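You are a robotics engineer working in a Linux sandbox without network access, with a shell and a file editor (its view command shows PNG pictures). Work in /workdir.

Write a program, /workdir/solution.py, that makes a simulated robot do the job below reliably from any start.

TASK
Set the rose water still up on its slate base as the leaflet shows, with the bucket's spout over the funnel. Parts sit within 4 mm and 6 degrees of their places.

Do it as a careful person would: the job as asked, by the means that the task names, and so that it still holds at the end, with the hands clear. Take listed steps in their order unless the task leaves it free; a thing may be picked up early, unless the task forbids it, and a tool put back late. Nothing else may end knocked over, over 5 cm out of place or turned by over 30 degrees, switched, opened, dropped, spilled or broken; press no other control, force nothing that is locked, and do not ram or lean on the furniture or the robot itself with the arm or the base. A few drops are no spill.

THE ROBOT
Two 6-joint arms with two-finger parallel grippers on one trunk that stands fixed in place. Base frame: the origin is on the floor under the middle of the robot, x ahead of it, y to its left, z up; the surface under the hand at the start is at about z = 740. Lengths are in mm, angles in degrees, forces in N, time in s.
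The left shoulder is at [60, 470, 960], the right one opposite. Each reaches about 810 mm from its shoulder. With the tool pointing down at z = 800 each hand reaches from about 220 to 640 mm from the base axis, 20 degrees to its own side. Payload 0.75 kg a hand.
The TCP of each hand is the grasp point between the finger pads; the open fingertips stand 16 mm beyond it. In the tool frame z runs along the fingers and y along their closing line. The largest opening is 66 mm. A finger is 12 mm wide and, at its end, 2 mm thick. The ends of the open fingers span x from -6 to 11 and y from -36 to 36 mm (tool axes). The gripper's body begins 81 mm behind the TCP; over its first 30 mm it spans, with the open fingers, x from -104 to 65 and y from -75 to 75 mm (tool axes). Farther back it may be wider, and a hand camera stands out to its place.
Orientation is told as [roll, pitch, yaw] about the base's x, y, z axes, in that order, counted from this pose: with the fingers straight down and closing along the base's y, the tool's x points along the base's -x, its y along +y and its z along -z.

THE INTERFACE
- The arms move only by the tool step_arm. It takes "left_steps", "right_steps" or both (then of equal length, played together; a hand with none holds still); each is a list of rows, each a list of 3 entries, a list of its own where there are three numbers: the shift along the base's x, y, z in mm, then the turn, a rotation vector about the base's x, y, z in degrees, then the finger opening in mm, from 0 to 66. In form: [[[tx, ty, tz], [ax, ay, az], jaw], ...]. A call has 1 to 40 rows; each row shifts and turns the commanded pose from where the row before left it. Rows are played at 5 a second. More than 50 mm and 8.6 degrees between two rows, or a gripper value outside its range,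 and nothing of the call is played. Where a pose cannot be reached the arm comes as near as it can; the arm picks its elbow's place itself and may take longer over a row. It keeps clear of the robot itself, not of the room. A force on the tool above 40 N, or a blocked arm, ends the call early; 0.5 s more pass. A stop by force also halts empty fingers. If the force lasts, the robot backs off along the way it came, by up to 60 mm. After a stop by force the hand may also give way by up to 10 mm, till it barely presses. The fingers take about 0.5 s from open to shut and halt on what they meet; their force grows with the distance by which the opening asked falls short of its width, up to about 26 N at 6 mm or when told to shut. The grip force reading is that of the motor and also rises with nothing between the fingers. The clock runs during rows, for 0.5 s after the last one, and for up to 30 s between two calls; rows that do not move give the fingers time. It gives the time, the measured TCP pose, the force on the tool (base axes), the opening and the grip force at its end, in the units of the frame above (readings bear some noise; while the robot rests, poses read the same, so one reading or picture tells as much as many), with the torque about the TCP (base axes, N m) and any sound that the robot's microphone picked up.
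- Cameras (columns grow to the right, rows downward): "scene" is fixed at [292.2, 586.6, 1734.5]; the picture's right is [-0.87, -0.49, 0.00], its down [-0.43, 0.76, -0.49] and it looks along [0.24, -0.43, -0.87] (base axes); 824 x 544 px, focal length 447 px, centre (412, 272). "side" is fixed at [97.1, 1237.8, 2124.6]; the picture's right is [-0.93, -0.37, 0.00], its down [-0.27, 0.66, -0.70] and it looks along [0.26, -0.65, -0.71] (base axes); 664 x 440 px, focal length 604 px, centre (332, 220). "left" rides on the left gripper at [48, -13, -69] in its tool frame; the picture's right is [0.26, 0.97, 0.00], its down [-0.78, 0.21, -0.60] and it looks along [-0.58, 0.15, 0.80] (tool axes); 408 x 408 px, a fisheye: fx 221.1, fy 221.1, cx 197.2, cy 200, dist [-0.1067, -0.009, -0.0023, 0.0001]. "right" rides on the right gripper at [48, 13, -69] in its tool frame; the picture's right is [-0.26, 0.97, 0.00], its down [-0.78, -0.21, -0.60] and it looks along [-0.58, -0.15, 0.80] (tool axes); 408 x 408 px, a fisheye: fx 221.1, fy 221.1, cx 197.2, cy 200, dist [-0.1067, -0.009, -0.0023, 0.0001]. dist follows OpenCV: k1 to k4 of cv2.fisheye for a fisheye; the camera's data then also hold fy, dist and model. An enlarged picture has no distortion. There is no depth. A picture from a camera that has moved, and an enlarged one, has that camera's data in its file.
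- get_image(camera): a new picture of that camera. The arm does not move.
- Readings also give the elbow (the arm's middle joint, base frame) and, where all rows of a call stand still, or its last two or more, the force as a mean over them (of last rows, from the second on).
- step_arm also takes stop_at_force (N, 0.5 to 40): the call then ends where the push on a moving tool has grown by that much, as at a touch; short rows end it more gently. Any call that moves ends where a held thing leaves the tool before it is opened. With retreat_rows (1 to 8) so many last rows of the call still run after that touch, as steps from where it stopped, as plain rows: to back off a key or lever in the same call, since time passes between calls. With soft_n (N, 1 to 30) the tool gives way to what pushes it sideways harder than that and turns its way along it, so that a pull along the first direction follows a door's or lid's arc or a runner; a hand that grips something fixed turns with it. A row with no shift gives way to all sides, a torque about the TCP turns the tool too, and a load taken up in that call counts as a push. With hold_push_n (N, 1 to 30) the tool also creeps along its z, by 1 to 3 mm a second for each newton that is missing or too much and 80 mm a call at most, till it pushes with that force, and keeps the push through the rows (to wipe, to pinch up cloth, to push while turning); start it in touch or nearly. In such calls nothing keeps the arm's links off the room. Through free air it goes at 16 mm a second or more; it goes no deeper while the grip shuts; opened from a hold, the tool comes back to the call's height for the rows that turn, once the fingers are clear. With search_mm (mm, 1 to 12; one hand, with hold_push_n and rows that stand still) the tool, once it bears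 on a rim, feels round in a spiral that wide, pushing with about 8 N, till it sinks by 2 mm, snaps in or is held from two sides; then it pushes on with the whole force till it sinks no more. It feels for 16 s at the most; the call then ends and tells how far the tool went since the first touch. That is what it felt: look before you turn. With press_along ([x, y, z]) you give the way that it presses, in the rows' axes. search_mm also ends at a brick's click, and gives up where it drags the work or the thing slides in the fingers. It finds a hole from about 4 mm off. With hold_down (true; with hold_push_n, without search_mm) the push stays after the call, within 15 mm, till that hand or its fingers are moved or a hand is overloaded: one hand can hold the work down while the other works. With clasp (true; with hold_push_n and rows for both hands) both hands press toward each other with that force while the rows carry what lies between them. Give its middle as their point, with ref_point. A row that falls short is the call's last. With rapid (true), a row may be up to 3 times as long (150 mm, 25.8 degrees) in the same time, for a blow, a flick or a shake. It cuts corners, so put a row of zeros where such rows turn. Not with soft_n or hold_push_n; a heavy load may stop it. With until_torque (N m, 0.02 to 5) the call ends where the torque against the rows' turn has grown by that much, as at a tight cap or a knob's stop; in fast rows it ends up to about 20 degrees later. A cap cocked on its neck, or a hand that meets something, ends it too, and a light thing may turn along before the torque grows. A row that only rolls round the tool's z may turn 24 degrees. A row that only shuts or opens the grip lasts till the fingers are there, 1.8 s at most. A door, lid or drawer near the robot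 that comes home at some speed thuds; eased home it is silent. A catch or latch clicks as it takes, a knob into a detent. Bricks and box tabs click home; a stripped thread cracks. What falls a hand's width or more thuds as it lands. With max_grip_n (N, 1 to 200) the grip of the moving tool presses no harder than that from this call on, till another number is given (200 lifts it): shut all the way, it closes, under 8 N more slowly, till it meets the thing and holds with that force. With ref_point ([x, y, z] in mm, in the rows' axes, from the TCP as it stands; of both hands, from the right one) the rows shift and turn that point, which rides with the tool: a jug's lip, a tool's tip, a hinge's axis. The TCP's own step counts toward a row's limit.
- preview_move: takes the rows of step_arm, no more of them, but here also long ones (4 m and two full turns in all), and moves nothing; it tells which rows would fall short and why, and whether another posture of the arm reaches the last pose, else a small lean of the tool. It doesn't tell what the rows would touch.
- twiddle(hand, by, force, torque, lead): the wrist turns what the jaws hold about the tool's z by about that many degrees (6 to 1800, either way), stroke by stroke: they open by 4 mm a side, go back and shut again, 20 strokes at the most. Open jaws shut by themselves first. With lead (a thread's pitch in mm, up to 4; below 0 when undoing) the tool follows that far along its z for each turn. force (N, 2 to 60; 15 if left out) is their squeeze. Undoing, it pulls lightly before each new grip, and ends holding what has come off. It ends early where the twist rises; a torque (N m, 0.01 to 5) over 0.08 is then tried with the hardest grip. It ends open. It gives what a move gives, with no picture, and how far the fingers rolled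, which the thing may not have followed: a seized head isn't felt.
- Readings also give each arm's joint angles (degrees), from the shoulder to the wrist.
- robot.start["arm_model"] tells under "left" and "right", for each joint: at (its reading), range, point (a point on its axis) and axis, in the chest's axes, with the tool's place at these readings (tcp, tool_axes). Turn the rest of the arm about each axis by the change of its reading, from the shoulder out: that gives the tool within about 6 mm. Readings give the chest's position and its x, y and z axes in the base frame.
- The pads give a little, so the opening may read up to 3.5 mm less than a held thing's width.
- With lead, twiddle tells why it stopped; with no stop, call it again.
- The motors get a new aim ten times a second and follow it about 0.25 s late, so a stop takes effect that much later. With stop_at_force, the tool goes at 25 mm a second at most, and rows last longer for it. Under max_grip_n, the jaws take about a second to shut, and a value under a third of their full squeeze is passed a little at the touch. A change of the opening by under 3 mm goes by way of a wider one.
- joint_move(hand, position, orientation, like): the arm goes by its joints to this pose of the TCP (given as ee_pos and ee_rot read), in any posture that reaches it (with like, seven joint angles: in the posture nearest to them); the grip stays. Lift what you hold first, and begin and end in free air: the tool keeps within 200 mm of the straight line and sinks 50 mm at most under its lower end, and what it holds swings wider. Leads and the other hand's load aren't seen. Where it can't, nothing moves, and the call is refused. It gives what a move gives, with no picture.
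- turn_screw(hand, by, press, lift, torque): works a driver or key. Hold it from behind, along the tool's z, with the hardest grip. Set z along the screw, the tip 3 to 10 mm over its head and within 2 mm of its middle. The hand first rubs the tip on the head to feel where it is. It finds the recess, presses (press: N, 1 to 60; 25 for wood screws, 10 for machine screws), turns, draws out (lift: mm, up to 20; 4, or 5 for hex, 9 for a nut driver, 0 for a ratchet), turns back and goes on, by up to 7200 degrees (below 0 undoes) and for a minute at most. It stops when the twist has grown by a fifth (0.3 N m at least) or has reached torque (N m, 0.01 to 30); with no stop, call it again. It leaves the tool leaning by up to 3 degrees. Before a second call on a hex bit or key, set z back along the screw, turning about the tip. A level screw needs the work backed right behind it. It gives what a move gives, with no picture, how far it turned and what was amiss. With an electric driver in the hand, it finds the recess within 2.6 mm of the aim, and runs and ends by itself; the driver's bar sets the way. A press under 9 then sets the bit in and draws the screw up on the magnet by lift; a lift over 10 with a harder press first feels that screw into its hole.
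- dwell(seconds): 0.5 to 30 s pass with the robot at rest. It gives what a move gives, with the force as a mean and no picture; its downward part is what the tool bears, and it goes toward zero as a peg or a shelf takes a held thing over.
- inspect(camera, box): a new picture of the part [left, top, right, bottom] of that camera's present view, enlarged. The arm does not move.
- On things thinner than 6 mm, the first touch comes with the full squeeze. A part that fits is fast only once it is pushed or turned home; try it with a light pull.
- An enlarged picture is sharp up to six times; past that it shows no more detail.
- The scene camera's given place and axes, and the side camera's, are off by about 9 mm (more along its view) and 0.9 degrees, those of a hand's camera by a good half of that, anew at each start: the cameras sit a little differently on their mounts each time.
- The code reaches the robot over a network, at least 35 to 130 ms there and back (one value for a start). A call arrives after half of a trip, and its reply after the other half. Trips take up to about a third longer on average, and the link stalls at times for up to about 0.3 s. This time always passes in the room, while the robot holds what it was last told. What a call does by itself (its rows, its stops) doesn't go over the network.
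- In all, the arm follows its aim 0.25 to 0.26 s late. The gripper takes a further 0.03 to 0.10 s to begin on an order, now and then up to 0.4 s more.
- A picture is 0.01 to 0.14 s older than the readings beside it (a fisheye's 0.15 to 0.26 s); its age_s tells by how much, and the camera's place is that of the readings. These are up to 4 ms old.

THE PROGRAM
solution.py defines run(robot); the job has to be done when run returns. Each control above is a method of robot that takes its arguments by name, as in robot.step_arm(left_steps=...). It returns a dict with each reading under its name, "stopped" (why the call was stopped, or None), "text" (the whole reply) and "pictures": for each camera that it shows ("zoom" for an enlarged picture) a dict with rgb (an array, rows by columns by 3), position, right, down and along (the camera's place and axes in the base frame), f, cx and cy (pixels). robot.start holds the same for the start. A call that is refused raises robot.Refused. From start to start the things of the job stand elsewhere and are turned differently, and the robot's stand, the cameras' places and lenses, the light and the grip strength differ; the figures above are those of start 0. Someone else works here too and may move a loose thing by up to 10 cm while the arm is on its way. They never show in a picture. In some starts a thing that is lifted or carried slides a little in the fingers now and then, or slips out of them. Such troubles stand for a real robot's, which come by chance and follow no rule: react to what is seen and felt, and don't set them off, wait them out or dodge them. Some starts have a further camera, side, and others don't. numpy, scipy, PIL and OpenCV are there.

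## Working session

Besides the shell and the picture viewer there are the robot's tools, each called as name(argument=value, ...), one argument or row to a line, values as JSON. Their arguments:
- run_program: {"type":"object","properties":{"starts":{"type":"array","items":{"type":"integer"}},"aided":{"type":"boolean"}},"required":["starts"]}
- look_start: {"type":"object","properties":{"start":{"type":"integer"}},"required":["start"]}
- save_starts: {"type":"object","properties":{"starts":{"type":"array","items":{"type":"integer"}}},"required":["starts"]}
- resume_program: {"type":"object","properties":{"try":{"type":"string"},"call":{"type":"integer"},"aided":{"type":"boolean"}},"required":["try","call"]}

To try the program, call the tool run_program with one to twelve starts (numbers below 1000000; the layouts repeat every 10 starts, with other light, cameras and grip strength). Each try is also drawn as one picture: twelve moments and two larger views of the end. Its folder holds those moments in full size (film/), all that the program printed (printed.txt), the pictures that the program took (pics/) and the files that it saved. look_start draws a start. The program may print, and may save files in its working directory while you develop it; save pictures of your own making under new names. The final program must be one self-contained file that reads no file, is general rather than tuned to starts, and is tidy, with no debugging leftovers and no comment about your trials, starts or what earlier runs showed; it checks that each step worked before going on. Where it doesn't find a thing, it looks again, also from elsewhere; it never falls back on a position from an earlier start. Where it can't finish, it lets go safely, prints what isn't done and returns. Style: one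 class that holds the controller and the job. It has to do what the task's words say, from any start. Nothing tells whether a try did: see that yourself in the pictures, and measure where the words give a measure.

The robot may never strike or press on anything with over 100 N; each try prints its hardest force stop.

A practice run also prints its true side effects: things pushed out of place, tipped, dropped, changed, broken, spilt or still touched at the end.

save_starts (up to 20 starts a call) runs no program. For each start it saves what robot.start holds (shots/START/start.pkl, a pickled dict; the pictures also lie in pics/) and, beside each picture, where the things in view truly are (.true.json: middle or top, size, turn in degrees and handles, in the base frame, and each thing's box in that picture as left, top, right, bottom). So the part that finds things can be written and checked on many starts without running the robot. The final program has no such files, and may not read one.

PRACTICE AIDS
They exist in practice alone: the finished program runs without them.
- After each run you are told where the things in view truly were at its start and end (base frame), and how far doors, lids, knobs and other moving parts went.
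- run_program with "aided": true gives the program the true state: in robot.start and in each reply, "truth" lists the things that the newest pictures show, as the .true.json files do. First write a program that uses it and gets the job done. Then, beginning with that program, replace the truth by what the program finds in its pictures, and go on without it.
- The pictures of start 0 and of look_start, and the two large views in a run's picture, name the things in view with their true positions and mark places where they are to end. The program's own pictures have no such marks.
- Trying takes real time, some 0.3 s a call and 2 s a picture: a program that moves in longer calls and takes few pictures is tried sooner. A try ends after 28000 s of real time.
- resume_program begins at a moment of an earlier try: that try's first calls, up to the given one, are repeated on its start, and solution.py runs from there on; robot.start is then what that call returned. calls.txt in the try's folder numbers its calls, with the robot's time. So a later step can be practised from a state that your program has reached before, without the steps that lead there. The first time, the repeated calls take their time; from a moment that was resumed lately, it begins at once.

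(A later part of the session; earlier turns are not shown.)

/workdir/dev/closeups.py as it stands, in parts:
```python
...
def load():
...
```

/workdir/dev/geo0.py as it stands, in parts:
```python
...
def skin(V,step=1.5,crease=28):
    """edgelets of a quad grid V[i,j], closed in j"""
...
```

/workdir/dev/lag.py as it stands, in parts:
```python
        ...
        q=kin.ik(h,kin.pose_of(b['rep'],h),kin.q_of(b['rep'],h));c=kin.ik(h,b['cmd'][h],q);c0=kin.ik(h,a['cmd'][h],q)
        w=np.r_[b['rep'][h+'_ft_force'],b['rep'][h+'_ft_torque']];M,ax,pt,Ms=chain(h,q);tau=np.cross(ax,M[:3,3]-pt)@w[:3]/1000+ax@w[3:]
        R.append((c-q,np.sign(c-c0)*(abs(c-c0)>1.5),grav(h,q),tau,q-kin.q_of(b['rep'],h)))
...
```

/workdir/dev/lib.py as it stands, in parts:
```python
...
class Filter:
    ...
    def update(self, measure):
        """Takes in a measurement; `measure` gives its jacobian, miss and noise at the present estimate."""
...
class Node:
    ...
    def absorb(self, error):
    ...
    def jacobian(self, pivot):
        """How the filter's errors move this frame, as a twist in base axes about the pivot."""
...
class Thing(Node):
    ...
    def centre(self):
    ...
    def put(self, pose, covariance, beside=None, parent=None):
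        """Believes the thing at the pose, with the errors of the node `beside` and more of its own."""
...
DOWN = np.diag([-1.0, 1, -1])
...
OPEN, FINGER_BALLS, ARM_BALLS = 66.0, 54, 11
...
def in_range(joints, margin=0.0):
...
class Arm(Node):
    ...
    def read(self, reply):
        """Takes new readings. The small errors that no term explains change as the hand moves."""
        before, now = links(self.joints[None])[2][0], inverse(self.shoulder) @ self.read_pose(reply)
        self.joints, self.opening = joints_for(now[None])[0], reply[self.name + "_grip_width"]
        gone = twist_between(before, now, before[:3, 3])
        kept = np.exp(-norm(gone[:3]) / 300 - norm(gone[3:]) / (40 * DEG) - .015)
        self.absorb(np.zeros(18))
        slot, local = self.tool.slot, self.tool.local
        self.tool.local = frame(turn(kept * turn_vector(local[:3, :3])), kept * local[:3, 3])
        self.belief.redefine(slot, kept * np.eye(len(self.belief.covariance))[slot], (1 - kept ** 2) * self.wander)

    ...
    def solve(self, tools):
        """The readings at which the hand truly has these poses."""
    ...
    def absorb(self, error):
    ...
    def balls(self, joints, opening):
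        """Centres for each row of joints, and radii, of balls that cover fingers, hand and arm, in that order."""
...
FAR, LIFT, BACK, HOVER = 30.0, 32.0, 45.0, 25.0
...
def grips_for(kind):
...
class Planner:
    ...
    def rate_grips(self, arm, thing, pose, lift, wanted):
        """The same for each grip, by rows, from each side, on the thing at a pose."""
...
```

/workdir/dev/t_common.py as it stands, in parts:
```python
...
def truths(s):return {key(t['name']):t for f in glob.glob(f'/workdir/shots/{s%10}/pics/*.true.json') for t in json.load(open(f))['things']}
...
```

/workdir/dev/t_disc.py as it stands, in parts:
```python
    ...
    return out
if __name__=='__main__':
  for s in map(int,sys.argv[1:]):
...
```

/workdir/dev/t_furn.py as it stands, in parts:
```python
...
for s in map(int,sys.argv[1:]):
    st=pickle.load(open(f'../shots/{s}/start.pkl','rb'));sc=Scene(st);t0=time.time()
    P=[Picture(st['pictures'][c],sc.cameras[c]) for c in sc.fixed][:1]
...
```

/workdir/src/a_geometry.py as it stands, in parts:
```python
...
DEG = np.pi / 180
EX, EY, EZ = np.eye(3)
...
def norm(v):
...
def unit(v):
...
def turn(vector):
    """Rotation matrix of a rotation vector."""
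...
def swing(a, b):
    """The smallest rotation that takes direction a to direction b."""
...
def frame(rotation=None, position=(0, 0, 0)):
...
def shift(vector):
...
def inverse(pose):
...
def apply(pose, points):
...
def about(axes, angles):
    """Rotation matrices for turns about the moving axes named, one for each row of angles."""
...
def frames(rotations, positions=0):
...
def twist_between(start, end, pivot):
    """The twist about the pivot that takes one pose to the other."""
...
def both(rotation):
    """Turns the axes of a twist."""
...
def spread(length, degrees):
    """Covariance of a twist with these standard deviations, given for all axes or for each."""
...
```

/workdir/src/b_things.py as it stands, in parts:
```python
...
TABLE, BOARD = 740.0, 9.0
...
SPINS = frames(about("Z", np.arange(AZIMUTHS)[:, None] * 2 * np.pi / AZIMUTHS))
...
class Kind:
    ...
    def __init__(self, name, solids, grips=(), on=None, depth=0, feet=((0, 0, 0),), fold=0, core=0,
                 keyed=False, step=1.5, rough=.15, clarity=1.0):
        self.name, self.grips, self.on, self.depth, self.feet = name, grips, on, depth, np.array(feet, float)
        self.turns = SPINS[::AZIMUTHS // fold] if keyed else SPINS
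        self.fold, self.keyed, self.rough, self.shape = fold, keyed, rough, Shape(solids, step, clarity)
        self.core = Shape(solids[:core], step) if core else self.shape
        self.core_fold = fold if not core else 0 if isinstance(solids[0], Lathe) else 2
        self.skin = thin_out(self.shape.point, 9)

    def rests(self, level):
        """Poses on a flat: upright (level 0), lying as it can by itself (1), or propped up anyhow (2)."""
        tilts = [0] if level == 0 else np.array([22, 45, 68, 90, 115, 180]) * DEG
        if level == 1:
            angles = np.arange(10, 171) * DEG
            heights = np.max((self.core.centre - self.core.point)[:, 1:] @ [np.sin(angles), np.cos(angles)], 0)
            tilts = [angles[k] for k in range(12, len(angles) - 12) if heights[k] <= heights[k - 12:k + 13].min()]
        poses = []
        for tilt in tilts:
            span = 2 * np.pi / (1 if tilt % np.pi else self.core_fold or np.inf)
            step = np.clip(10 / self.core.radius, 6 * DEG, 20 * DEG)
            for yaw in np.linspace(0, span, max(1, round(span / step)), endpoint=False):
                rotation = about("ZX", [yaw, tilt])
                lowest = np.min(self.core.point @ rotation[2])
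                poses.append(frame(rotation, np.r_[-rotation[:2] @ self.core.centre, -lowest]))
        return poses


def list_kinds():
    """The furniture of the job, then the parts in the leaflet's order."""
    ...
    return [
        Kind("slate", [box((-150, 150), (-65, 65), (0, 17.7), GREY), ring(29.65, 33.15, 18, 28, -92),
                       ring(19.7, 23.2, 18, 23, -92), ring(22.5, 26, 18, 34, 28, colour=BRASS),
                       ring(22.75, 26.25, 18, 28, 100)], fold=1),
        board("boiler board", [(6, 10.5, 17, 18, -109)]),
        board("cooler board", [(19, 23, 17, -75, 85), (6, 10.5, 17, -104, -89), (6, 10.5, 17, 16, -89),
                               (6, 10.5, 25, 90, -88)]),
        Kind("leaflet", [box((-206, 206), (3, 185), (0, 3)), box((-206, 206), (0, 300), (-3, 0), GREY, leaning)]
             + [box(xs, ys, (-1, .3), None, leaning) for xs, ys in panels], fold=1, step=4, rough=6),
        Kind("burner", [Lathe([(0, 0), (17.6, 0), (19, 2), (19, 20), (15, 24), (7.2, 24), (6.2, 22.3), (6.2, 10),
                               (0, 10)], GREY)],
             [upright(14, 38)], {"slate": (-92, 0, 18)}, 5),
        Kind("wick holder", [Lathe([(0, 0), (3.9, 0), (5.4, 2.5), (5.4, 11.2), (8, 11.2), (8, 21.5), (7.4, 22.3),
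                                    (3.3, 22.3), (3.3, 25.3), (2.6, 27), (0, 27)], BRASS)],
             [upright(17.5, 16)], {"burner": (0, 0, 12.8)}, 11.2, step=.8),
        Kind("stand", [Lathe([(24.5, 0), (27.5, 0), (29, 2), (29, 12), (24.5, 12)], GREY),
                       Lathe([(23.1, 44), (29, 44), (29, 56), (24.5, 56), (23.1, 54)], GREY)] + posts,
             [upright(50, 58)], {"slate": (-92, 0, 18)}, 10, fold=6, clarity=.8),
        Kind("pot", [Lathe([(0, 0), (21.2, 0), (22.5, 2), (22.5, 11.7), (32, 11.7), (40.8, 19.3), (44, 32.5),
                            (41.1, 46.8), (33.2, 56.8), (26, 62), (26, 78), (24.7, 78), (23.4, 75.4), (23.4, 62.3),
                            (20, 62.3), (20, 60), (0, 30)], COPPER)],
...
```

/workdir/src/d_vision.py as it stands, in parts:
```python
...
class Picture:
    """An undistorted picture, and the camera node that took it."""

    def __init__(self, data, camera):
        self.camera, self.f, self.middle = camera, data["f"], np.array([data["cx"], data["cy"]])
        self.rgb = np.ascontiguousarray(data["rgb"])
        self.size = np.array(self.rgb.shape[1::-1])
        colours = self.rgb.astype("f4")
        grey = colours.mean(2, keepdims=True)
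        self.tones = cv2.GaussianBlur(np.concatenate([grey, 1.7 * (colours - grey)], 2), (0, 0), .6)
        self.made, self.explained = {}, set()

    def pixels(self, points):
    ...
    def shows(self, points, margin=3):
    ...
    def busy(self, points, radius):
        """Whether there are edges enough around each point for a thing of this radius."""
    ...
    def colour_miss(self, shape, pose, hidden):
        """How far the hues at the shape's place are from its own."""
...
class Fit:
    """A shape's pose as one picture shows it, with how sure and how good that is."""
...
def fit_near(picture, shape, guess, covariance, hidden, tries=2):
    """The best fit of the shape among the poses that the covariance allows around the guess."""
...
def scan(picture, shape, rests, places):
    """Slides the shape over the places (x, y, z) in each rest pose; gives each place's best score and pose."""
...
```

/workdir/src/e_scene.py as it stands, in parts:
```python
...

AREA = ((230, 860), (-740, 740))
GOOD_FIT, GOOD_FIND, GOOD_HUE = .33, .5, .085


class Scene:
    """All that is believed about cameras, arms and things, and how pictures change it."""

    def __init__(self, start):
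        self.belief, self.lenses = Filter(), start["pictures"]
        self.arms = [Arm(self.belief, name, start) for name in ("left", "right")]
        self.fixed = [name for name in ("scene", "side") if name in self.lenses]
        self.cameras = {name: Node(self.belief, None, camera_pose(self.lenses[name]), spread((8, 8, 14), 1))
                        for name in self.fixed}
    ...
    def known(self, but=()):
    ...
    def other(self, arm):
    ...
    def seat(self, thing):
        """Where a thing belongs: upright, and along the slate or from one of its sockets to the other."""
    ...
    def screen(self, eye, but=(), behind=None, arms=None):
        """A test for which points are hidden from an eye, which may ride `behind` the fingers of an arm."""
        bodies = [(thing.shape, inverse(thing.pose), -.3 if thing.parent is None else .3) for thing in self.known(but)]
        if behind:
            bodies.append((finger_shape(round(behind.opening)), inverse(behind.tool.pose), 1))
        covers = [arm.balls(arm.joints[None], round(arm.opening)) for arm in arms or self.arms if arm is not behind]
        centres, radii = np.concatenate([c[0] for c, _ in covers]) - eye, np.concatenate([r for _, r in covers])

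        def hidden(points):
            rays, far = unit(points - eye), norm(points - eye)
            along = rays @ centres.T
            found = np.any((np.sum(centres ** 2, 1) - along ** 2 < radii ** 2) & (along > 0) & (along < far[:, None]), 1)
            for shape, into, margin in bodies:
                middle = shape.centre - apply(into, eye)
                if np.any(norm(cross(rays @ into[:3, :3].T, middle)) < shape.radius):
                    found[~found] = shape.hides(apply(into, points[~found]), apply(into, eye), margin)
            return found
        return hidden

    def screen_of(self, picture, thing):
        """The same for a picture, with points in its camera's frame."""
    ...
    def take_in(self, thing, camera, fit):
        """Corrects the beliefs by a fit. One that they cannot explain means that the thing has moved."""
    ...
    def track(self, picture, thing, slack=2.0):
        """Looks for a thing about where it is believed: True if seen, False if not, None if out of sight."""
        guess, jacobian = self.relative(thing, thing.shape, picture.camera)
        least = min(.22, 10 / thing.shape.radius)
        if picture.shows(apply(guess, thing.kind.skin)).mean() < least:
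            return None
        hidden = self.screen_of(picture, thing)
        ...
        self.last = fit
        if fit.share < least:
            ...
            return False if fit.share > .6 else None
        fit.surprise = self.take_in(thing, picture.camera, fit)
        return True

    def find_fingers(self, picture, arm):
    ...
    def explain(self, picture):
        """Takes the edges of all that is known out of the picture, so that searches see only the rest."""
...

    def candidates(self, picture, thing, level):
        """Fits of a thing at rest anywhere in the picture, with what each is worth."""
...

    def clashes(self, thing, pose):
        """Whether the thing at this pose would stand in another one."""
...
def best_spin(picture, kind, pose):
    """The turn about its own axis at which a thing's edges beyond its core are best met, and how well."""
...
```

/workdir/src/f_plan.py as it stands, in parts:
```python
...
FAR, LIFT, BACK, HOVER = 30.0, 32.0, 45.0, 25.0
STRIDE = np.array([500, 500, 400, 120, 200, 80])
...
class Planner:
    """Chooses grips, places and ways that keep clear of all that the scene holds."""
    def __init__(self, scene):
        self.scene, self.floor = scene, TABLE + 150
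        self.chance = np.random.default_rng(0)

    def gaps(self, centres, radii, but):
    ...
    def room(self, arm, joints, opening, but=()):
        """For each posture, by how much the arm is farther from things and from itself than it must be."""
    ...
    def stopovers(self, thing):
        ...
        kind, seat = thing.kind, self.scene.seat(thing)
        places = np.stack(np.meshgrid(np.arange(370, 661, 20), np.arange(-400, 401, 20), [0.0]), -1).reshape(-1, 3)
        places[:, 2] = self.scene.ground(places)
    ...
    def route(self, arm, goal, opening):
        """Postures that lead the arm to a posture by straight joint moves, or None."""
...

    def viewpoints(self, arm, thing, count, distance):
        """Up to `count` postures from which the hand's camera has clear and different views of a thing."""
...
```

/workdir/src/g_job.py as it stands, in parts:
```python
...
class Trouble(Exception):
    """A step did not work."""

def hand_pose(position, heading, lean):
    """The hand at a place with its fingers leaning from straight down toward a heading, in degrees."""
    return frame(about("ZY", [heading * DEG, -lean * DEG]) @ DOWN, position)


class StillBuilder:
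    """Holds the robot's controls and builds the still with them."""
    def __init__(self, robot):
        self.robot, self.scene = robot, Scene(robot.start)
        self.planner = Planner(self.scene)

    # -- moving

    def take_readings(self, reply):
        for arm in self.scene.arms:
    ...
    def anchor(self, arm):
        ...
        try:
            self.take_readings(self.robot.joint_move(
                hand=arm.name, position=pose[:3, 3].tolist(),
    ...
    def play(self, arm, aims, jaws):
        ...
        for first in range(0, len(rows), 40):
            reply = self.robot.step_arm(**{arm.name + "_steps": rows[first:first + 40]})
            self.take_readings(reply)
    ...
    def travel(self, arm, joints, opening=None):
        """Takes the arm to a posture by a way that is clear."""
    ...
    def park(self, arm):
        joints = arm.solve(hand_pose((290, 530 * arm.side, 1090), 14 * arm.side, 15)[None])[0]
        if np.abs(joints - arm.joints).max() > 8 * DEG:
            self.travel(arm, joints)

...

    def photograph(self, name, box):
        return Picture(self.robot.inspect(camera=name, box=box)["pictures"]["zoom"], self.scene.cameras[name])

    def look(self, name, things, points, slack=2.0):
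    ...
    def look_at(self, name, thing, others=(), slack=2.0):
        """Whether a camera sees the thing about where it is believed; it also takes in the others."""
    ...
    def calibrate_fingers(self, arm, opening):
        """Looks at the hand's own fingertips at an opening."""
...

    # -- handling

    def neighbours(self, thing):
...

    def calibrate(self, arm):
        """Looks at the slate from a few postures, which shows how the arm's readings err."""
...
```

View /workdir/view/a.png

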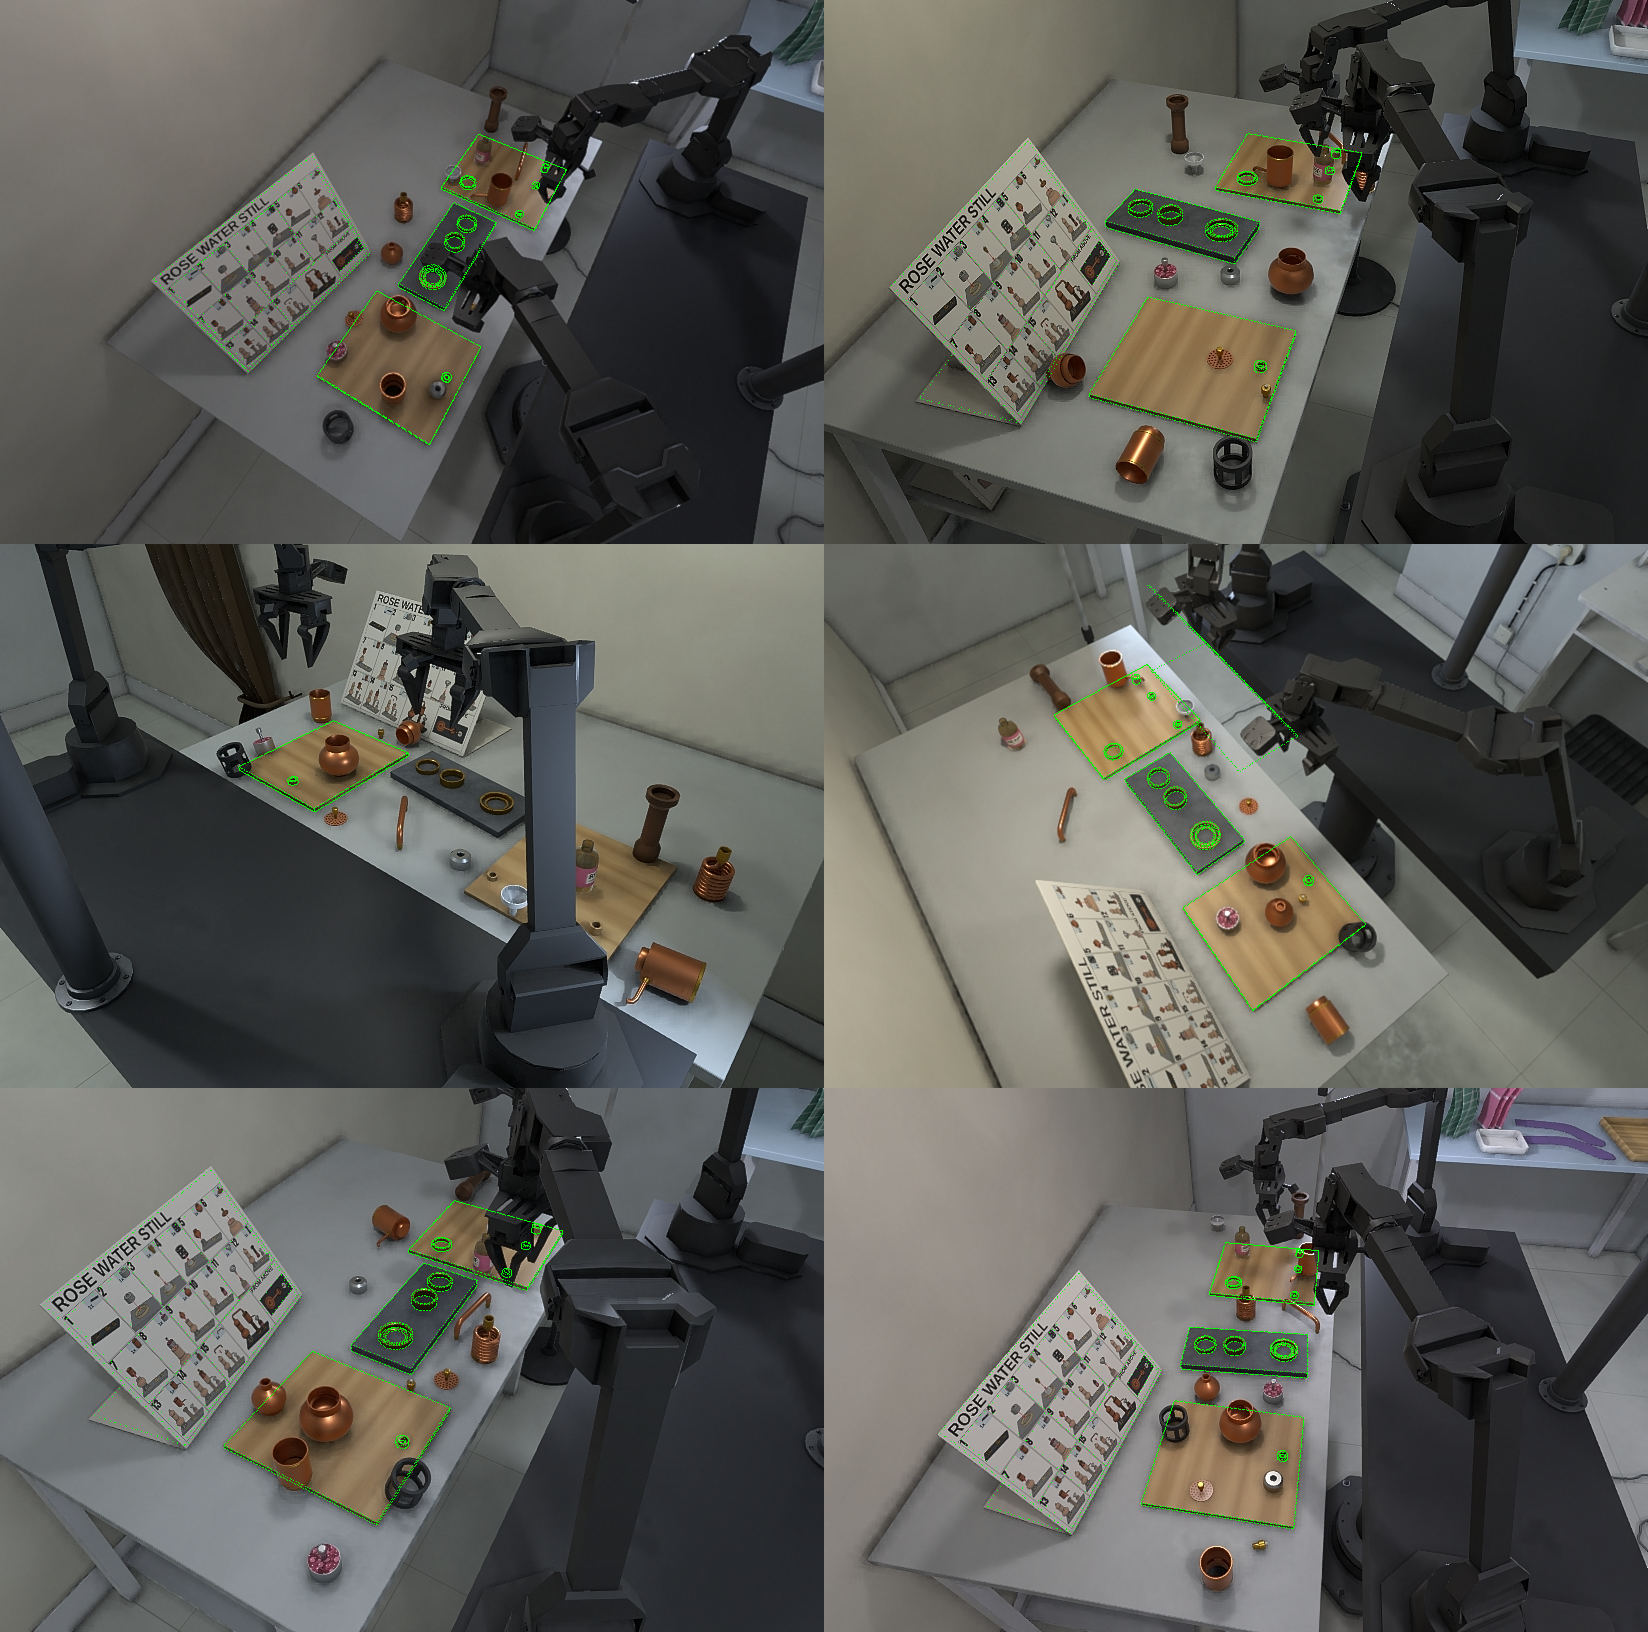

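```bash
cd /workdir; python - <<'E'
p='/workdir/src/e_scene.py';s=open(p).read()
a=s.index("    def candidates");b=s.index("    def clashes")
s=s[:a]+'''    def peaks(self, picture, kind, level):
        """The places in the picture's patch of table where the kind's edges are best met: (score, pose)."""
        (x, y), (deep, wide) = picture.patch
        step, height = (3, TABLE + BOARD / 2) if kind.on else (9, TABLE)
        places = grid_of(np.arange(x - deep, x + deep, step), np.arange(y - wide, y + wide, step), height)
        places, rests = places[on_table(places, 0 if kind.on else 60)], kind.rests(level)
        middles = apply(inverse(picture.camera.pose), places + EZ * apply(rests[0], kind.core.centre)[2])
        keep = picture.shows(middles)
        if kind.on and keep.any():
            keep[keep] = picture.busy(middles[keep], kind.core.radius)
        if keep.any():
            places = places[keep]
            scores, best = scan(picture, kind.core, rests, places)
            for _ in range(4):
                peak = np.argmax(scores)
                yield scores[peak], shift(places[peak]) @ rests[best[peak]]
                scores[norm(places - places[peak]) < .4 * kind.core.radius] = -1

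    def candidates(self, pictures, thing, level):
        """Fits of a thing at rest anywhere in the pictures, with what each is worth."""
        kind, tried = thing.kind, 0
        peaks = [(*peak, picture) for picture in pictures for peak in self.peaks(picture, kind, level)]
        peaks.sort(key=lambda peak: -peak[0])
        for score, rest, picture in peaks:
            view, hidden, detail = inverse(picture.camera.pose), self.screen_of(picture, thing), 0
            if score < max(.14, .65 * peaks[0][0]) or tried > 3:
                return
            if hidden(apply(view @ rest, kind.skin[::4])).mean() > .6:
                continue
            leeway = spread((3, 3, 5), 8) if kind.on else spread((8, 8, .2), (.05, .05, 3))
            doubt = picture.camera.jacobian(rest[:3, 3])[2:5]
            leeway[2:5, 2:5] += doubt @ self.belief.covariance @ doubt.T
            fit = fit_near(picture, kind.core, view @ rest, both(view[:3, :3]) @ leeway @ both(view[:3, :3]).T, hidden, 1)
            tried += 1
            if fit.quality > GOOD_FIT and fit.share > .45:
                if kind.core is not kind.shape:
                    detail, spin = best_spin(picture, kind, fit.pose)
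                    rest, fit.pose = rest @ spin, fit.pose @ spin
                miss = picture.colour_miss(kind.shape, fit.pose, hidden)
                if miss < GOOD_HUE:
                    worth = (fit.quality - .2 - miss + 2 * detail) * np.sqrt(fit.share * min(kind.shape.radius, 50))
                    yield worth, thing, picture, rest, fit

    def discover(self, pictures, things, level, bar):
        """Finds things in the pictures and gives each in turn; the clearest come first and keep others off."""
        things = [thing for thing in things if not thing.known and thing.kind.rests(level)]
        for picture in pictures if things else ():
            self.explain(picture)
        found = [one for thing in things for one in self.candidates(pictures, thing, level)]
        for _, thing, picture, rest, fit in sorted(found, key=lambda one: -one[0]):
            pose = picture.camera.pose @ fit.pose
            if thing.known or fit.quality < bar or self.clashes(thing, pose):
                continue
            fit = Fit(picture, thing.shape, fit.pose, spread(2, 2), self.screen_of(picture, thing), fit.pose)
            if fit.quality < .8 * bar or fit.share < .4 or any(norm(pose[:3, 3] - place) < 12 for place in thing.refuted):
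                continue
            if thing.kind.on:
                lowest = apply(pose, thing.kind.skin)[:, 2].min()
                thing.put(shift(EZ * (TABLE + BOARD / 2 - lowest)) @ pose, spread((40, 40, 6), 15))
            else:
                thing.put(rest, spread((60, 60, .2), (.04, .04, 20)))
            self.take_in(thing, picture.camera, fit)
            thing.quality = fit.quality
            yield thing

'''+s[b:]
s=s.replace('''AREA = ((230, 860), (-740, 740))
''','''AREA = np.array([(260, -700), (880, 700)])
''')
s=s.replace('''class Scene:''','''def grid_of(xs, ys, z):
    return np.stack(np.meshgrid(xs, ys, [z]), -1).reshape(-1, 3).astype(float)


def on_table(places, margin):
    return np.all((places[:, :2] > AREA[0] + margin) & (places[:, :2] < AREA[1]), 1)


class Scene:''')
s=s.replace("        fit.surprise = self.take_in(thing, picture.camera, fit)\n","        fit.surprise = self.take_in(thing, picture.camera, fit)\n        thing.quality = fit.quality\n")
open(p,'w').write(s)

p='/workdir/src/b_things.py';s=open(p).read()
s=s.replace('''    def rests(self, level):''','''    @lru_cache(64)
    def rests(self, level):''')
s=s.replace('''        tilts = [0] if level == 0 else''','''        if level and not self.on:
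            return []
        tilts = [0] if level == 0 else''')
s=s.replace("                poses.append(frame(rotation,","                if rotation[0] @ self.front <= 0:\n                    poses.append(frame(rotation,")
s=s.replace("rough=.15, clarity=1.0):","rough=.15, clarity=1.0, front=(0, 0, 0)):").replace("        self.turns =","        self.front, self.turns =").replace("self.front, self.turns = SPINS[::","self.front, self.turns = front, SPINS[::")
s=s.replace("fold=1, step=4, rough=6)","fold=1, step=4, rough=6, front=-EY)")
open(p,'w').write(s)

p='/workdir/src/d_vision.py';s=open(p).read()
s=s.replace('''    """An undistorted picture, and the camera node that took it."""

    def __init__(self, data, camera):
''','''    """An undistorted picture, the camera node that took it, and the patch of table to search in it."""

    def __init__(self, data, camera, patch=None):
        self.patch = patch
''')
open(p,'w').write(s)

p='/workdir/src/f_plan.py';s=open(p).read()
s=s.replace("np.stack(np.meshgrid(np.arange(370, 661, 20), np.arange(-400, 401, 20), [0.0]), -1).reshape(-1, 3)","grid_of(range(370, 661, 20), range(-400, 401, 20), TABLE)")
s=s.replace("TABLE + 150","TABLE + 180")
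a=s.index("    def viewpoints")
s=s[:a]+'''    def viewpoint(self, arm, points, distance, but=()):
        """A posture from which the hand's camera sees the points clearly and unlike before, or None."""
        scene, target = self.scene, points.mean(0)
        window = unit(np.array([-.3, .07 * arm.side, .95]))
        angles = self.chance.uniform((-180, 5, -100), (180, 60, 100), (600, 3)) * DEG * [1, -1, 1]
        turns = about("ZYZ", angles) @ DOWN @ swing(window, EZ)
        sights = turns @ window
        eyes = target - distance * self.chance.uniform(.85, 1.4, (len(sights), 1)) * sights
        joints = arm.solve(frames(turns, eyes - turns @ arm.camera.local[:3, 3]))
        worth = -.001 * norm(STRIDE * (joints - arm.joints)) - .3 * np.abs(joints[:, 3]) - .005 * norm(eyes - target)
        for eye in self.eyes[-8:]:
            worth -= 2 * np.exp(-norm(eyes - eye) / (.4 * distance))
        usable = np.flatnonzero(in_range(joints, 5 * DEG))
        usable = usable[self.room(arm, joints[usable], OPEN) > 15] if len(usable) else usable
        usable, points = usable[np.argsort(-worth[usable])[:12]], points[::1 + len(points) // 40]
        if not len(usable):
            return None
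        best = max(usable, key=lambda k: worth[k] - 4 * scene.screen(eyes[k], but, arms=[scene.other(arm)])(points).mean())
        self.eyes.append(eyes[best])
        return joints[best]

    def rest_postures(self, arm):
        """Folded postures, those first that hide least of the table from the fixed cameras."""
        scene, places = self.scene, grid_of(range(320, 720, 50), range(-550, 551, 50), TABLE + 30)
        postures = np.array([[waist * arm.side, -28, 122, 0, 72, 0] for waist in (-78, -45, 0, 30)]) * DEG

        def hiding(posture):
            covers = [arm.balls(posture[None], OPEN)]
            return sum(behind_balls(scene.cameras[name].pose[:3, 3], covers, places).mean() * weight
                       for name, weight in zip(scene.fixed, (1, .5)))
        return sorted(postures, key=hiding)
'''
s=s.replace("        self.chance = np.random.default_rng(0)\n","        self.chance, self.eyes = np.random.default_rng(0), []\n")
open(p,'w').write(s)

p='/workdir/src/e_scene.py';s=open(p).read()
s=s.replace('''        centres, radii = np.concatenate([c[0] for c, _ in covers]) - eye, np.concatenate([r for _, r in covers])

        def hidden(points):
            rays, far = unit(points - eye), norm(points - eye)
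            along = rays @ centres.T
            found = np.any((np.sum(centres ** 2, 1) - along ** 2 < radii ** 2) & (along > 0) & (along < far[:, None]), 1)
''','''
        def hidden(points):
            rays, found = unit(points - eye), behind_balls(eye, covers, points)
''')
s=s.replace('''class Scene:''','''def behind_balls(eye, covers, points):
    """Which points the balls that cover some arms hide from the eye."""
    centres, radii = np.concatenate([c[0] for c, _ in covers]) - eye, .9 * np.concatenate([r for _, r in covers])
    along = unit(points - eye) @ centres.T
    return np.any((np.sum(centres ** 2, 1) - along ** 2 < radii ** 2) & (along > 0)
                  & (along < norm(points - eye)[:, None]), 1)


class Scene:''')
open(p,'w').write(s)

p='/workdir/src/g_job.py';s=open(p).read()
s=s.replace('''def hand_pose(position, heading, lean):
    """The hand at a place with its fingers leaning from straight down toward a heading, in degrees."""
    return frame(about("ZY", [heading * DEG, -lean * DEG]) @ DOWN, position)


''','')
s=s.replace('''        joints = arm.solve(hand_pose((290, 530 * arm.side, 1090), 14 * arm.side, 15)[None])[0]
        if np.abs(joints - arm.joints).max() > 8 * DEG:
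            self.travel(arm, joints)''','''        if np.abs(self.rests[arm] - arm.joints).max() > 8 * DEG:
            self.travel(arm, self.rests[arm])''')
s=s.replace('''        self.planner = Planner(self.scene)
''','''        self.planner = Planner(self.scene)
        self.rests = {arm: self.planner.rest_postures(arm)[0] for arm in self.scene.arms}
        self.places = grid_of(range(300, 780, 40), range(-640, 641, 40), TABLE + 25)
        self.unseen = np.ones(len(self.places))
''')
s=s.replace('''    def photograph(self, name, box):
        return Picture(self.robot.inspect(camera=name, box=box)["pictures"]["zoom"], self.scene.cameras[name])
''','''    def photograph(self, name, box, patch=None):
        return Picture(self.robot.inspect(camera=name, box=box)["pictures"]["zoom"], self.scene.cameras[name], patch)
''')
a=s.index("    def calibrate(self, arm)")
s=s[:a]+'''    def run(self):
        """Finds everything, then puts the parts together in the leaflet's order."""
        try:
            self.survey()
            for thing in self.scene.parts:
                self.install(thing)
        except Trouble as trouble:
            print(trouble)
        for arm in self.scene.arms:
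            self.park(arm)
'''
s=s.replace('''    # -- handling
''','''    # -- finding

    def scout(self, name, patches, things, bar):
        """Searches patches of the table, each a middle and two half sizes, for things not yet known."""
        scene, pictures = self.scene, []
        for patch in patches:
            (x, y), (deep, wide) = patch
            marks = [grid_of(np.linspace(x - deep, x + deep, 7), np.linspace(y - wide, y + wide, 7), z)
                     for z in (TABLE, TABLE + 90)]
            box = scene.window(name, np.vstack(marks), 45)
            pictures += [self.photograph(name, box, patch)] if box else []
        for picture in pictures:
            for thing in scene.known():
                if np.all(np.abs(thing.centre[:2] - picture.patch[0]) < np.add(picture.patch[1], thing.shape.radius)):
                    scene.track(picture, thing)
        for level in (0, 0, 1, 2)[:3 if bar >= GOOD_FIND else 4]:
            for thing in scene.discover(pictures, things, level, bar + .03 * level):
                thing.known = not thing.kind.on or self.confirm(name, thing, bar)
        for picture in pictures if any(thing.kind.on for thing in things) else ():
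            places = apply(inverse(picture.camera.pose), self.places)
            within = np.all(np.abs(self.places[:, :2] - picture.patch[0]) <= picture.patch[1], 1)
            self.unseen[within & picture.shows(places) & ~scene.screen_of(picture, None)(places)] *= .3

    def confirm(self, name, thing, bar):
        """Whether a find holds up in an enlarged picture."""
        return bool(self.look_at(name, thing, slack=3)) and thing.quality > bar - .05

    def view(self, arm, points, distance, but=()):
        """Takes a hand to where its camera sees the points, if it can."""
        self.park(self.scene.other(arm))
        joints = self.planner.viewpoint(arm, points, distance, but)
        if joints is not None:
            self.travel(arm, joints, OPEN)
        return joints is not None

    def scout_by_hand(self, things, rounds):
        """Looks with the hands' cameras where the things are likeliest to be, till all are found."""
        near = cdist(self.places, self.places) < 170
        for number in range(rounds):
            if all(thing.known for thing in things):
                return
            best = np.argmax(near @ self.unseen)
            points = self.places[near[best] & (self.unseen >= .4 * self.unseen[near[best]].max())]
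            arm = self.scene.arms[int(points[:, 1].mean() < 0)]
            if self.view(arm, points, 380):
                bar = GOOD_FIND - .07 * (number >= rounds / 2)
                for group, half in (([thing for thing in things if not thing.kind.on], 330), (things, 180)):
                    if not all(thing.known for thing in group):
                        self.scout(arm.name, [(self.places[best, :2], (half, half))], group, bar)
            self.unseen[near[best]] *= .7

    def survey(self):
        """Finds the furniture and the parts, and learns how the cameras and the arms' readings err."""
        scene = self.scene
        furniture, slate = [thing for thing in scene.things.values() if not thing.kind.on], scene.things["slate"]
        for arm in scene.arms:
            self.park(arm)
        for name in scene.fixed:
            self.scout(name, [((570, 0), (310, 620))], furniture, .45)
        tiles = [((x, y), (135, 220)) for x in (400, 660) for y in (-430, 0, 430)]
        for name in scene.fixed:
            if not all(thing.known for thing in scene.parts):
                self.scout(name, tiles, scene.parts, GOOD_FIND)
        self.scout_by_hand([slate], 8)
        if not slate.known:
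            raise Trouble("the slate was not found")
        for arm in reversed(scene.arms):
            for opening, aside in ((OPEN, 300), (24, 0), (OPEN, 0)):
                middle = slate.centre + EY * aside * arm.side
                points = middle + grid_of((-120, 0, 120), (-120, 0, 120), 0)
                if self.view(arm, points, 330, [slate]):
                    self.calibrate_fingers(arm, opening)
                    self.scout(arm.name, [(middle[:2], (170, 170))], scene.parts, GOOD_FIND)
        self.scout_by_hand(list(scene.things.values()), 12)
        self.planner.floor = TABLE

    def search(self, thing):
        """Finds a part again, first near where it was last believed."""
        scene, last = self.scene, thing.centre
        self.unseen = .03 + np.exp(-.5 * (norm((self.places - last)[:, :2]) / 110) ** 2)
        self.scout_by_hand([thing], 1)
        for name in scene.fixed:
            if not thing.known:
                for arm in scene.arms:
                    self.park(arm)
                self.scout(name, [(last[:2], (190, 190))], [thing], GOOD_FIND)
        self.scout_by_hand([thing], 12)
        if not thing.known:
            thing.refuted.clear()
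            raise Trouble(f"the {thing.name} was not found")

    # -- handling
''')
open(p,'w').write(s)
E
cat > dev/wrap.py <<'E'


# ---- dev wrapper
import os, pickle, time, json, glob, traceback
np.set_printoptions(precision=1, suppress=True, linewidth=200)
CONF = json.load(open('/workdir/dev/conf.json'))
START = int(os.getcwd().split('start')[-1])
LOG = open('log.txt', 'w', buffering=1)
T0 = time.time()
def log(*a): print('%4.0f/%3.0f' % (time.time() - T0, time.process_time()), *a, file=LOG)
KINDS = list_kinds(); list_kinds = lambda: KINDS
class Pk(pickle.Pickler):
    def persistent_id(s, o):
        if isinstance(o, Kind): return ('k', KINDS.index(o))
        if isinstance(o, Shape): return ('s', [k.shape for k in KINDS].index(o))
        if isinstance(o, Spy): return ('r', 0)
class Upk(pickle.Unpickler):
    def persistent_load(s, p): return KINDS[p[1]] if p[0] == 'k' else KINDS[p[1]].shape if p[0] == 's' else s.robot
    def find_class(s, m, n): return globals()[n] if n in globals() and not m.startswith(('numpy', 'scipy')) else super().find_class(m, n)
class Spy:
    def __init__(s, r): s.r, s.start, s.Refused, s.n = r, r.start, r.Refused, 0
    def __getattr__(s, name):
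        def call(**k):
            s.n += 1
            try: rep = getattr(s.r, name)(**k)
            except s.Refused as e: log('REFUSED', name, e); raise
            if name in ('step_arm', 'joint_move'):
                h = k.get('hand') or ('left' if 'left_steps' in k else 'right'); rows = k.get(h + '_steps', [])
                log(f'#{s.n} {h[0]} rows {len(rows)} pos', np.array(rep[h + '_ee_pos']), 'F', np.array(rep[h + '_ft_force']), 'w', rep[h + '_grip_width'], rep['stopped'] or '', rep.get('sound', ''))
            return rep
        return call
CUR = dict(pic=None, im=None, name='', line='')
def flush_pic():
    if CUR['im'] is not None: cv2.imwrite(f"ov/{CUR['name']}.jpg", CUR['im']); log('  ' + CUR['name'], CUR['line'])
    CUR.update(pic=None, im=None, line='')
def mark(pic, fit, ok):
    if CUR['pic'] is not pic:
        flush_pic(); CUR.update(pic=pic, im=pic.rgb[:, :, ::-1].copy(), name=pic.tag)
    if fit is not None and hasattr(fit, 'outline'):
        for a, b in fit.outline.pixels.astype(int):
            if 0 <= a < pic.size[0] and 0 <= b < pic.size[1]: CUR['im'][b, a] = (0, 255, 0) if ok else (0, 0, 255)
_track, _fingers = Scene.track, Scene.find_fingers
def track(s, pic, t, slack=2.0):
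    s.last = None; was = t.centre; ok = _track(s, pic, t, slack); f = s.last; s.last = None
    mark(pic, f, ok)
    if f is not None: CUR['line'] += ' | %s %s q%.2f s%.2f' % (t.name[:7], {True: '+', False: '-', None: '?'}[ok], f.quality, f.share) + (' x%.0f d%.1f' % (f.surprise, norm(t.centre - was)) if ok else '')
    return ok
def fingers(s, pic, arm):
    ok = _fingers(s, pic, arm); f = s.last; s.last = None; mark(pic, f, ok); CUR['line'] += ' fingers q%.2f cam %s' % (f.quality, arm.camera.local[:3, 3]); return ok
Scene.track, Scene.find_fingers = track, fingers
def dkey(n):
    if 'board' in n: return n.replace(' parts', '')
    return next(k for k in ('slate', 'stand', 'pot', 'burner', 'wick holder', 'sieve', 'column', 'basket', 'dome', 'bottle', 'funnel', 'pillar', 'bucket', 'coil', 'pipe', '') if k in n)
class Dev(StillBuilder):
    def trace(s, text): flush_pic(); log('>>', text)
    def photograph(s, name, box, patch=None):
        p = super().photograph(name, box, patch); p.tag = '%04d_%s' % (s.robot.n, name); return p
    def confirm(s, name, t, bar):
        q = t.quality; ok = super().confirm(name, t, bar); s.trace(f'found {t.name} {t.centre} tilt {np.degrees(np.arccos(t.pose[2, 2])):.0f} q{q:.2f} -> {ok} {t.quality:.2f}'); return ok
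    def save(s, tag):
        with open(f'ck_{tag}.pkl', 'wb') as f: Pk(f).dump((s.robot.n, s.__dict__))
        s.trace(f'CHECKPOINT {tag} call {s.robot.n}')
    def report(s):
        tr = {dkey(t['name']): t for f in glob.glob(f'/workdir/shots/{START % 10}/pics/*.true.json') for t in json.load(open(f))['things']}; out = []
        for n, t in s.scene.things.items():
            if not t.known: out.append(n + ' MISSING'); continue
            if n not in tr: log(n, t.centre); continue
            P = apply(t.pose, t.shape.point); e = (P.min(0) + P.max(0)) / 2 - tr[n]['centre'] if tr[n]['tilt'] > 2 else t.centre - tr[n]['centre']
            tilt = np.degrees(np.arccos(t.pose[2, 2])); log(n, e, 'tilt %.0f/%.0f' % (tilt, tr[n]['tilt']))
            if norm(e) > 22 or abs(tilt - tr[n]['tilt']) > 6: out.append('%s %s t%.0f/%.0f' % (n, e, tilt, tr[n]['tilt']))
        print('survey %.0fs cpu %.0f' % (time.time() - T0, time.process_time()), out)
    def survey(s):
        if not getattr(s, 'surveyed', False): super().survey(); s.surveyed = True; s.report()
    def install(s, t):
        if t.seated and CONF.get('resume'): return
        s.save(t.name.split()[0])
        if t.name == CONF.get('stop'): raise Trouble('dev stop')
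        super().install(t)
    def pick(s, t, arm, grip, tool):
        s.trace(f'PICK {t.name} {arm.name} width {grip.width} tilt {grip.tilt / DEG:.0f} cost {grip.cost:.1f} at {t.centre} q {arm.solve(tool[None])[0] / DEG}')
        super().pick(t, arm, grip, tool)
        own = inverse(tool) @ s.planned; d = twist_between(own, t.local, apply(own, grip.site[:3, 3]))
        s.trace(f'in hand: shift {d[:3]} turn {d[3:] / DEG} width {arm.opening}')
    def recover(s): s.trace('TROUBLE ' + traceback.format_exc().strip().split('\n')[-1]); super().recover()
_plan = Planner.plan
def plan(s, t):
    r = _plan(s, t); Dev.planned = t.pose.copy(); log('planned', t.name, None if r is None or r[3] is None else r[3][:3, 3]); return r
Planner.plan = plan
def run(robot):
    os.makedirs('ov', exist_ok=True); robot = Spy(robot)
    if CONF.get('resume'):
        u = Upk(open(CONF['resume'], 'rb')); u.robot = robot; robot.n, d = u.load(); b = Dev.__new__(Dev); b.__dict__ = d
    else: b = Dev(robot)
    try: b.run()
    except Exception: traceback.print_exc(limit=-3)
    flush_pic(); print('end %.0fs cpu %.0f calls %d seated' % (time.time() - T0, time.process_time(), robot.n), sum(t.seated for t in b.scene.parts))
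E
echo '{"stop":"sieve"}' > dev/conf.json; dev/build.sh dev/wrap.py; cd dev; export OMP_NUM_THREADS=1 OPENBLAS_NUM_THREADS=1; cat > t_plan.py <<'E'
from t_common import *
# offline planning on true upright poses
for s in map(int,sys.argv[1:]):
    st=pickle.load(open(f'../shots/{s}/start.pkl','rb'));sc=Scene(st);pl=Planner(sc);pl.floor=TABLE;tr=truths(s)
    for n,t in sc.things.items():
        if n in tr:
            R=about('ZX',[tr[n]['yaw']*DEG,tr[n]['tilt']*DEG]);P=t.shape.point@R.T
            t.put(frame(R,np.array(tr[n]['centre'])-(np.r_[(R@t.shape.centre)[:2],0]+[0,0,(P[:,2].min()+P[:,2].max())/2])),spread(1,1))
    sc.things['leaflet'].put(frame(turn(-EZ*np.pi/2),(700,250 if s!=8 else 430,740)),spread(1,1))
    for a in sc.arms:a.joints=pl.rest_postures(a)[0];a.absorb(np.zeros(18))
    out=[];t0=time.time()
    for t in sc.parts:
        if not t.known:out.append(t.name+' n/a');t.put(sc.seat(t),spread(1,1));continue
        r=pl.plan(t)
        if r is None:out.append(t.name[:4]+' NONE')
        else:
            arm,g,tool,stop=r;path=pl.route(arm,arm.solve((tool@shift(-EZ*BACK))[None])[0],g.opening)
            out.append('%s %s%.0f/%.1f%s%s'%(t.name[:4],arm.name[0],g.tilt/DEG,g.cost,'' if stop is None else str(stop[:2,3].astype(int)),'' if path is not None else ' NOWAY'))
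        t.put(sc.seat(t),spread(1,1))
    print(s,'%.0fs'%(time.time()-t0),', '.join(out),flush=True)
E
timeout 500 python t_plan.py 0 1 2 3 4 5 6 7 8 9
```

```text
0 16s burn NONE, wick l15/1.2, stan l15/0.0, pot l15/0.0, siev l30/1.2, colu l15/0.0, bask l30/1.2, dome NONE, bott r0/0.0, funn r15/0.0, pill r30/0.0, buck r30/0.0, coil r45/0.0, pipe r-60/0.0
1 30s burn NONE, wick l45/0.0[ 370 -160], stan l0/0.0[410 120], pot r15/0.0, siev l60/1.2, colu l60/0.0, bask l60/1.2, dome NONE, bott NONE, funn NONE, pill r60/0.0, buck r60/0.0, coil r-60/0.0, pipe r120/0.0
2 11s burn NONE, wick l30/0.0[410 -60], stan l60/1.2, pot l60/0.0, siev r30/1.2, colu l60/0.0, bask l60/0.0, dome l60/1.2, bott r45/1.2, funn r45/0.0, pill r45/0.0, buck r45/1.2, coil r45/0.0, pipe r-60/0.0
3 11s burn NONE, wick l15/0.0[390  20], stan l-45/0.0, pot l30/0.0, siev l30/1.2, colu l45/1.2, bask l45/1.2, dome l45/1.2, bott r30/1.2, funn r0/0.0, pill r-75/1.2, buck r15/0.0, coil r15/0.0, pipe r-60/0.0
4 57s burn NONE, wick l15/1.2, stan l30/0.0, pot l30/0.0, siev r30/1.2, colu l30/0.0, bask l30/1.2, dome l30/1.2, bott r0/0.0, funn r0/0.0, pill r-60/3.6, buck NONE, coil r30/0.0, pipe r-90/0.0
5 10s burn NONE, wick NONE, stan l30/0.0, pot l30/0.0, siev l30/1.2, colu l30/0.0, bask r15/0.0, dome l30/1.2, bott r15/1.2, funn r15/0.0, pill r15/0.0, buck r-15/0.0, coil r30/0.0, pipe r105/0.0
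6 33s burn NONE, wick NONE, stan l0/0.0[370  40], pot l15/0.0[370  80], siev l0/0.0[390  80], colu r45/0.0, bask l0/0.0[450  80], dome r60/1.2, bott r15/1.2, funn NONE, pill r30/0.0, buck r30/1.2, coil r45/0.0, pipe r-60/0.0
7 16s burn NONE, wick l0/1.2, stan l15/0.0, pot l15/0.0, siev l15/1.2, colu l30/0.0, bask l15/0.0, dome l15/1.2, bott r-45/0.0, funn r45/0.0, pill r45/0.0, buck r30/1.2, coil r45/0.0, pipe r105/0.0
8 51s burn NONE, wick l15/1.2, stan l15/0.0, pot l15/0.0, siev l15/1.2, colu l15/0.0, bask l30/1.2, dome l15/1.2, bott NONE, funn r15/0.0[ 470 -100], pill r30/0.0[410  40], buck r30/0.0[370  80], coil r60/1.2[410  40], pipe l120/0.0
9 11s burn NONE, wick l0/1.2, stan l0/0.0, pot r45/0.0, siev l15/1.2, colu l30/0.0, bask l15/0.0, dome l15/1.2, bott r30/1.2, funn r0/0.0, pill r15/0.0, buck r15/0.0, coil r30/0.0, pipe r-60/0.0
```

```bash
cd /workdir/dev; export OMP_NUM_THREADS=1 OPENBLAS_NUM_THREADS=1; cat > t_pw.py <<'E'
from t_common import *
def setup(s,upto):
    st=pickle.load(open(f'../shots/{s}/start.pkl','rb'));sc=Scene(st);pl=Planner(sc);pl.floor=TABLE;tr=truths(s)
    for n,t in sc.things.items():
        if n in tr:
            R=about('ZX',[tr[n]['yaw']*DEG,tr[n]['tilt']*DEG]);P=t.shape.point@R.T
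            t.put(frame(R,np.array(tr[n]['centre'])-(np.r_[(R@t.shape.centre)[:2],0]+[0,0,(P[:,2].min()+P[:,2].max())/2])),spread(1,1))
    sc.things['leaflet'].put(frame(turn(-EZ*np.pi/2),(700,250 if s!=8 else 430,740)),spread(1,1))
    for a in sc.arms:a.joints=pl.rest_postures(a)[0];a.absorb(np.zeros(18))
    for t in sc.parts:
        if t.name.startswith(upto):return sc,pl,t
        t.put(sc.seat(t),spread(1,1))
if __name__=='__main__':
  print([(j['range']) for j in pickle.load(open('../shots/0/start.pkl','rb'))['arm_model']['left']['joints']])
  for a in sys.argv[1:]:
    s,n=a.split(':');sc,pl,t=setup(int(s),n);G=grips_for(t.kind)
    print(a,t.centre,'seat',sc.seat(t)[:3,3],'grips',sorted({(round(g.cost,1),g.width) for g in G}))
    for arm in sc.arms:
        for tag,pose,lift in(('pick',t.pose,LIFT),('seat',sc.seat(t),t.kind.depth+HOVER)):
            S=pl.rate_grips(arm,t,pose,lift,True);J=np.array([in_range(arm.solve(pose@g.tools)).sum() for g in G])
            print('  ',arm.name,tag,'ik',sorted({round(g.tilt/DEG) for g,j in zip(G,J) if j}),'ok',[(round(g.tilt/DEG),round(g.cost,1),int(np.isfinite(r).sum())) for g,r in zip(G,S) if np.isfinite(r).any()][:14])
E
python t_pw.py 0:dome 1:bottle 1:funnel 8:bottle 6:wick 2>&1 | cut -c1-420
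```

```text
Traceback (most recent call last):
  File "/workdir/dev/t_pw.py", line 14, in <module>
    print([(j['range']) for j in pickle.load(open('../shots/0/start.pkl','rb'))['arm_model']['left']['joints']])
                                 ~~~~~~~~~~~~~~~~~~~~~~~~~~~~~~~~~~~~~~~~~~~~~~~~~~~~~~~~~~~~~~~~~~~^^^^^^^^^^
KeyError: 'joints'
```

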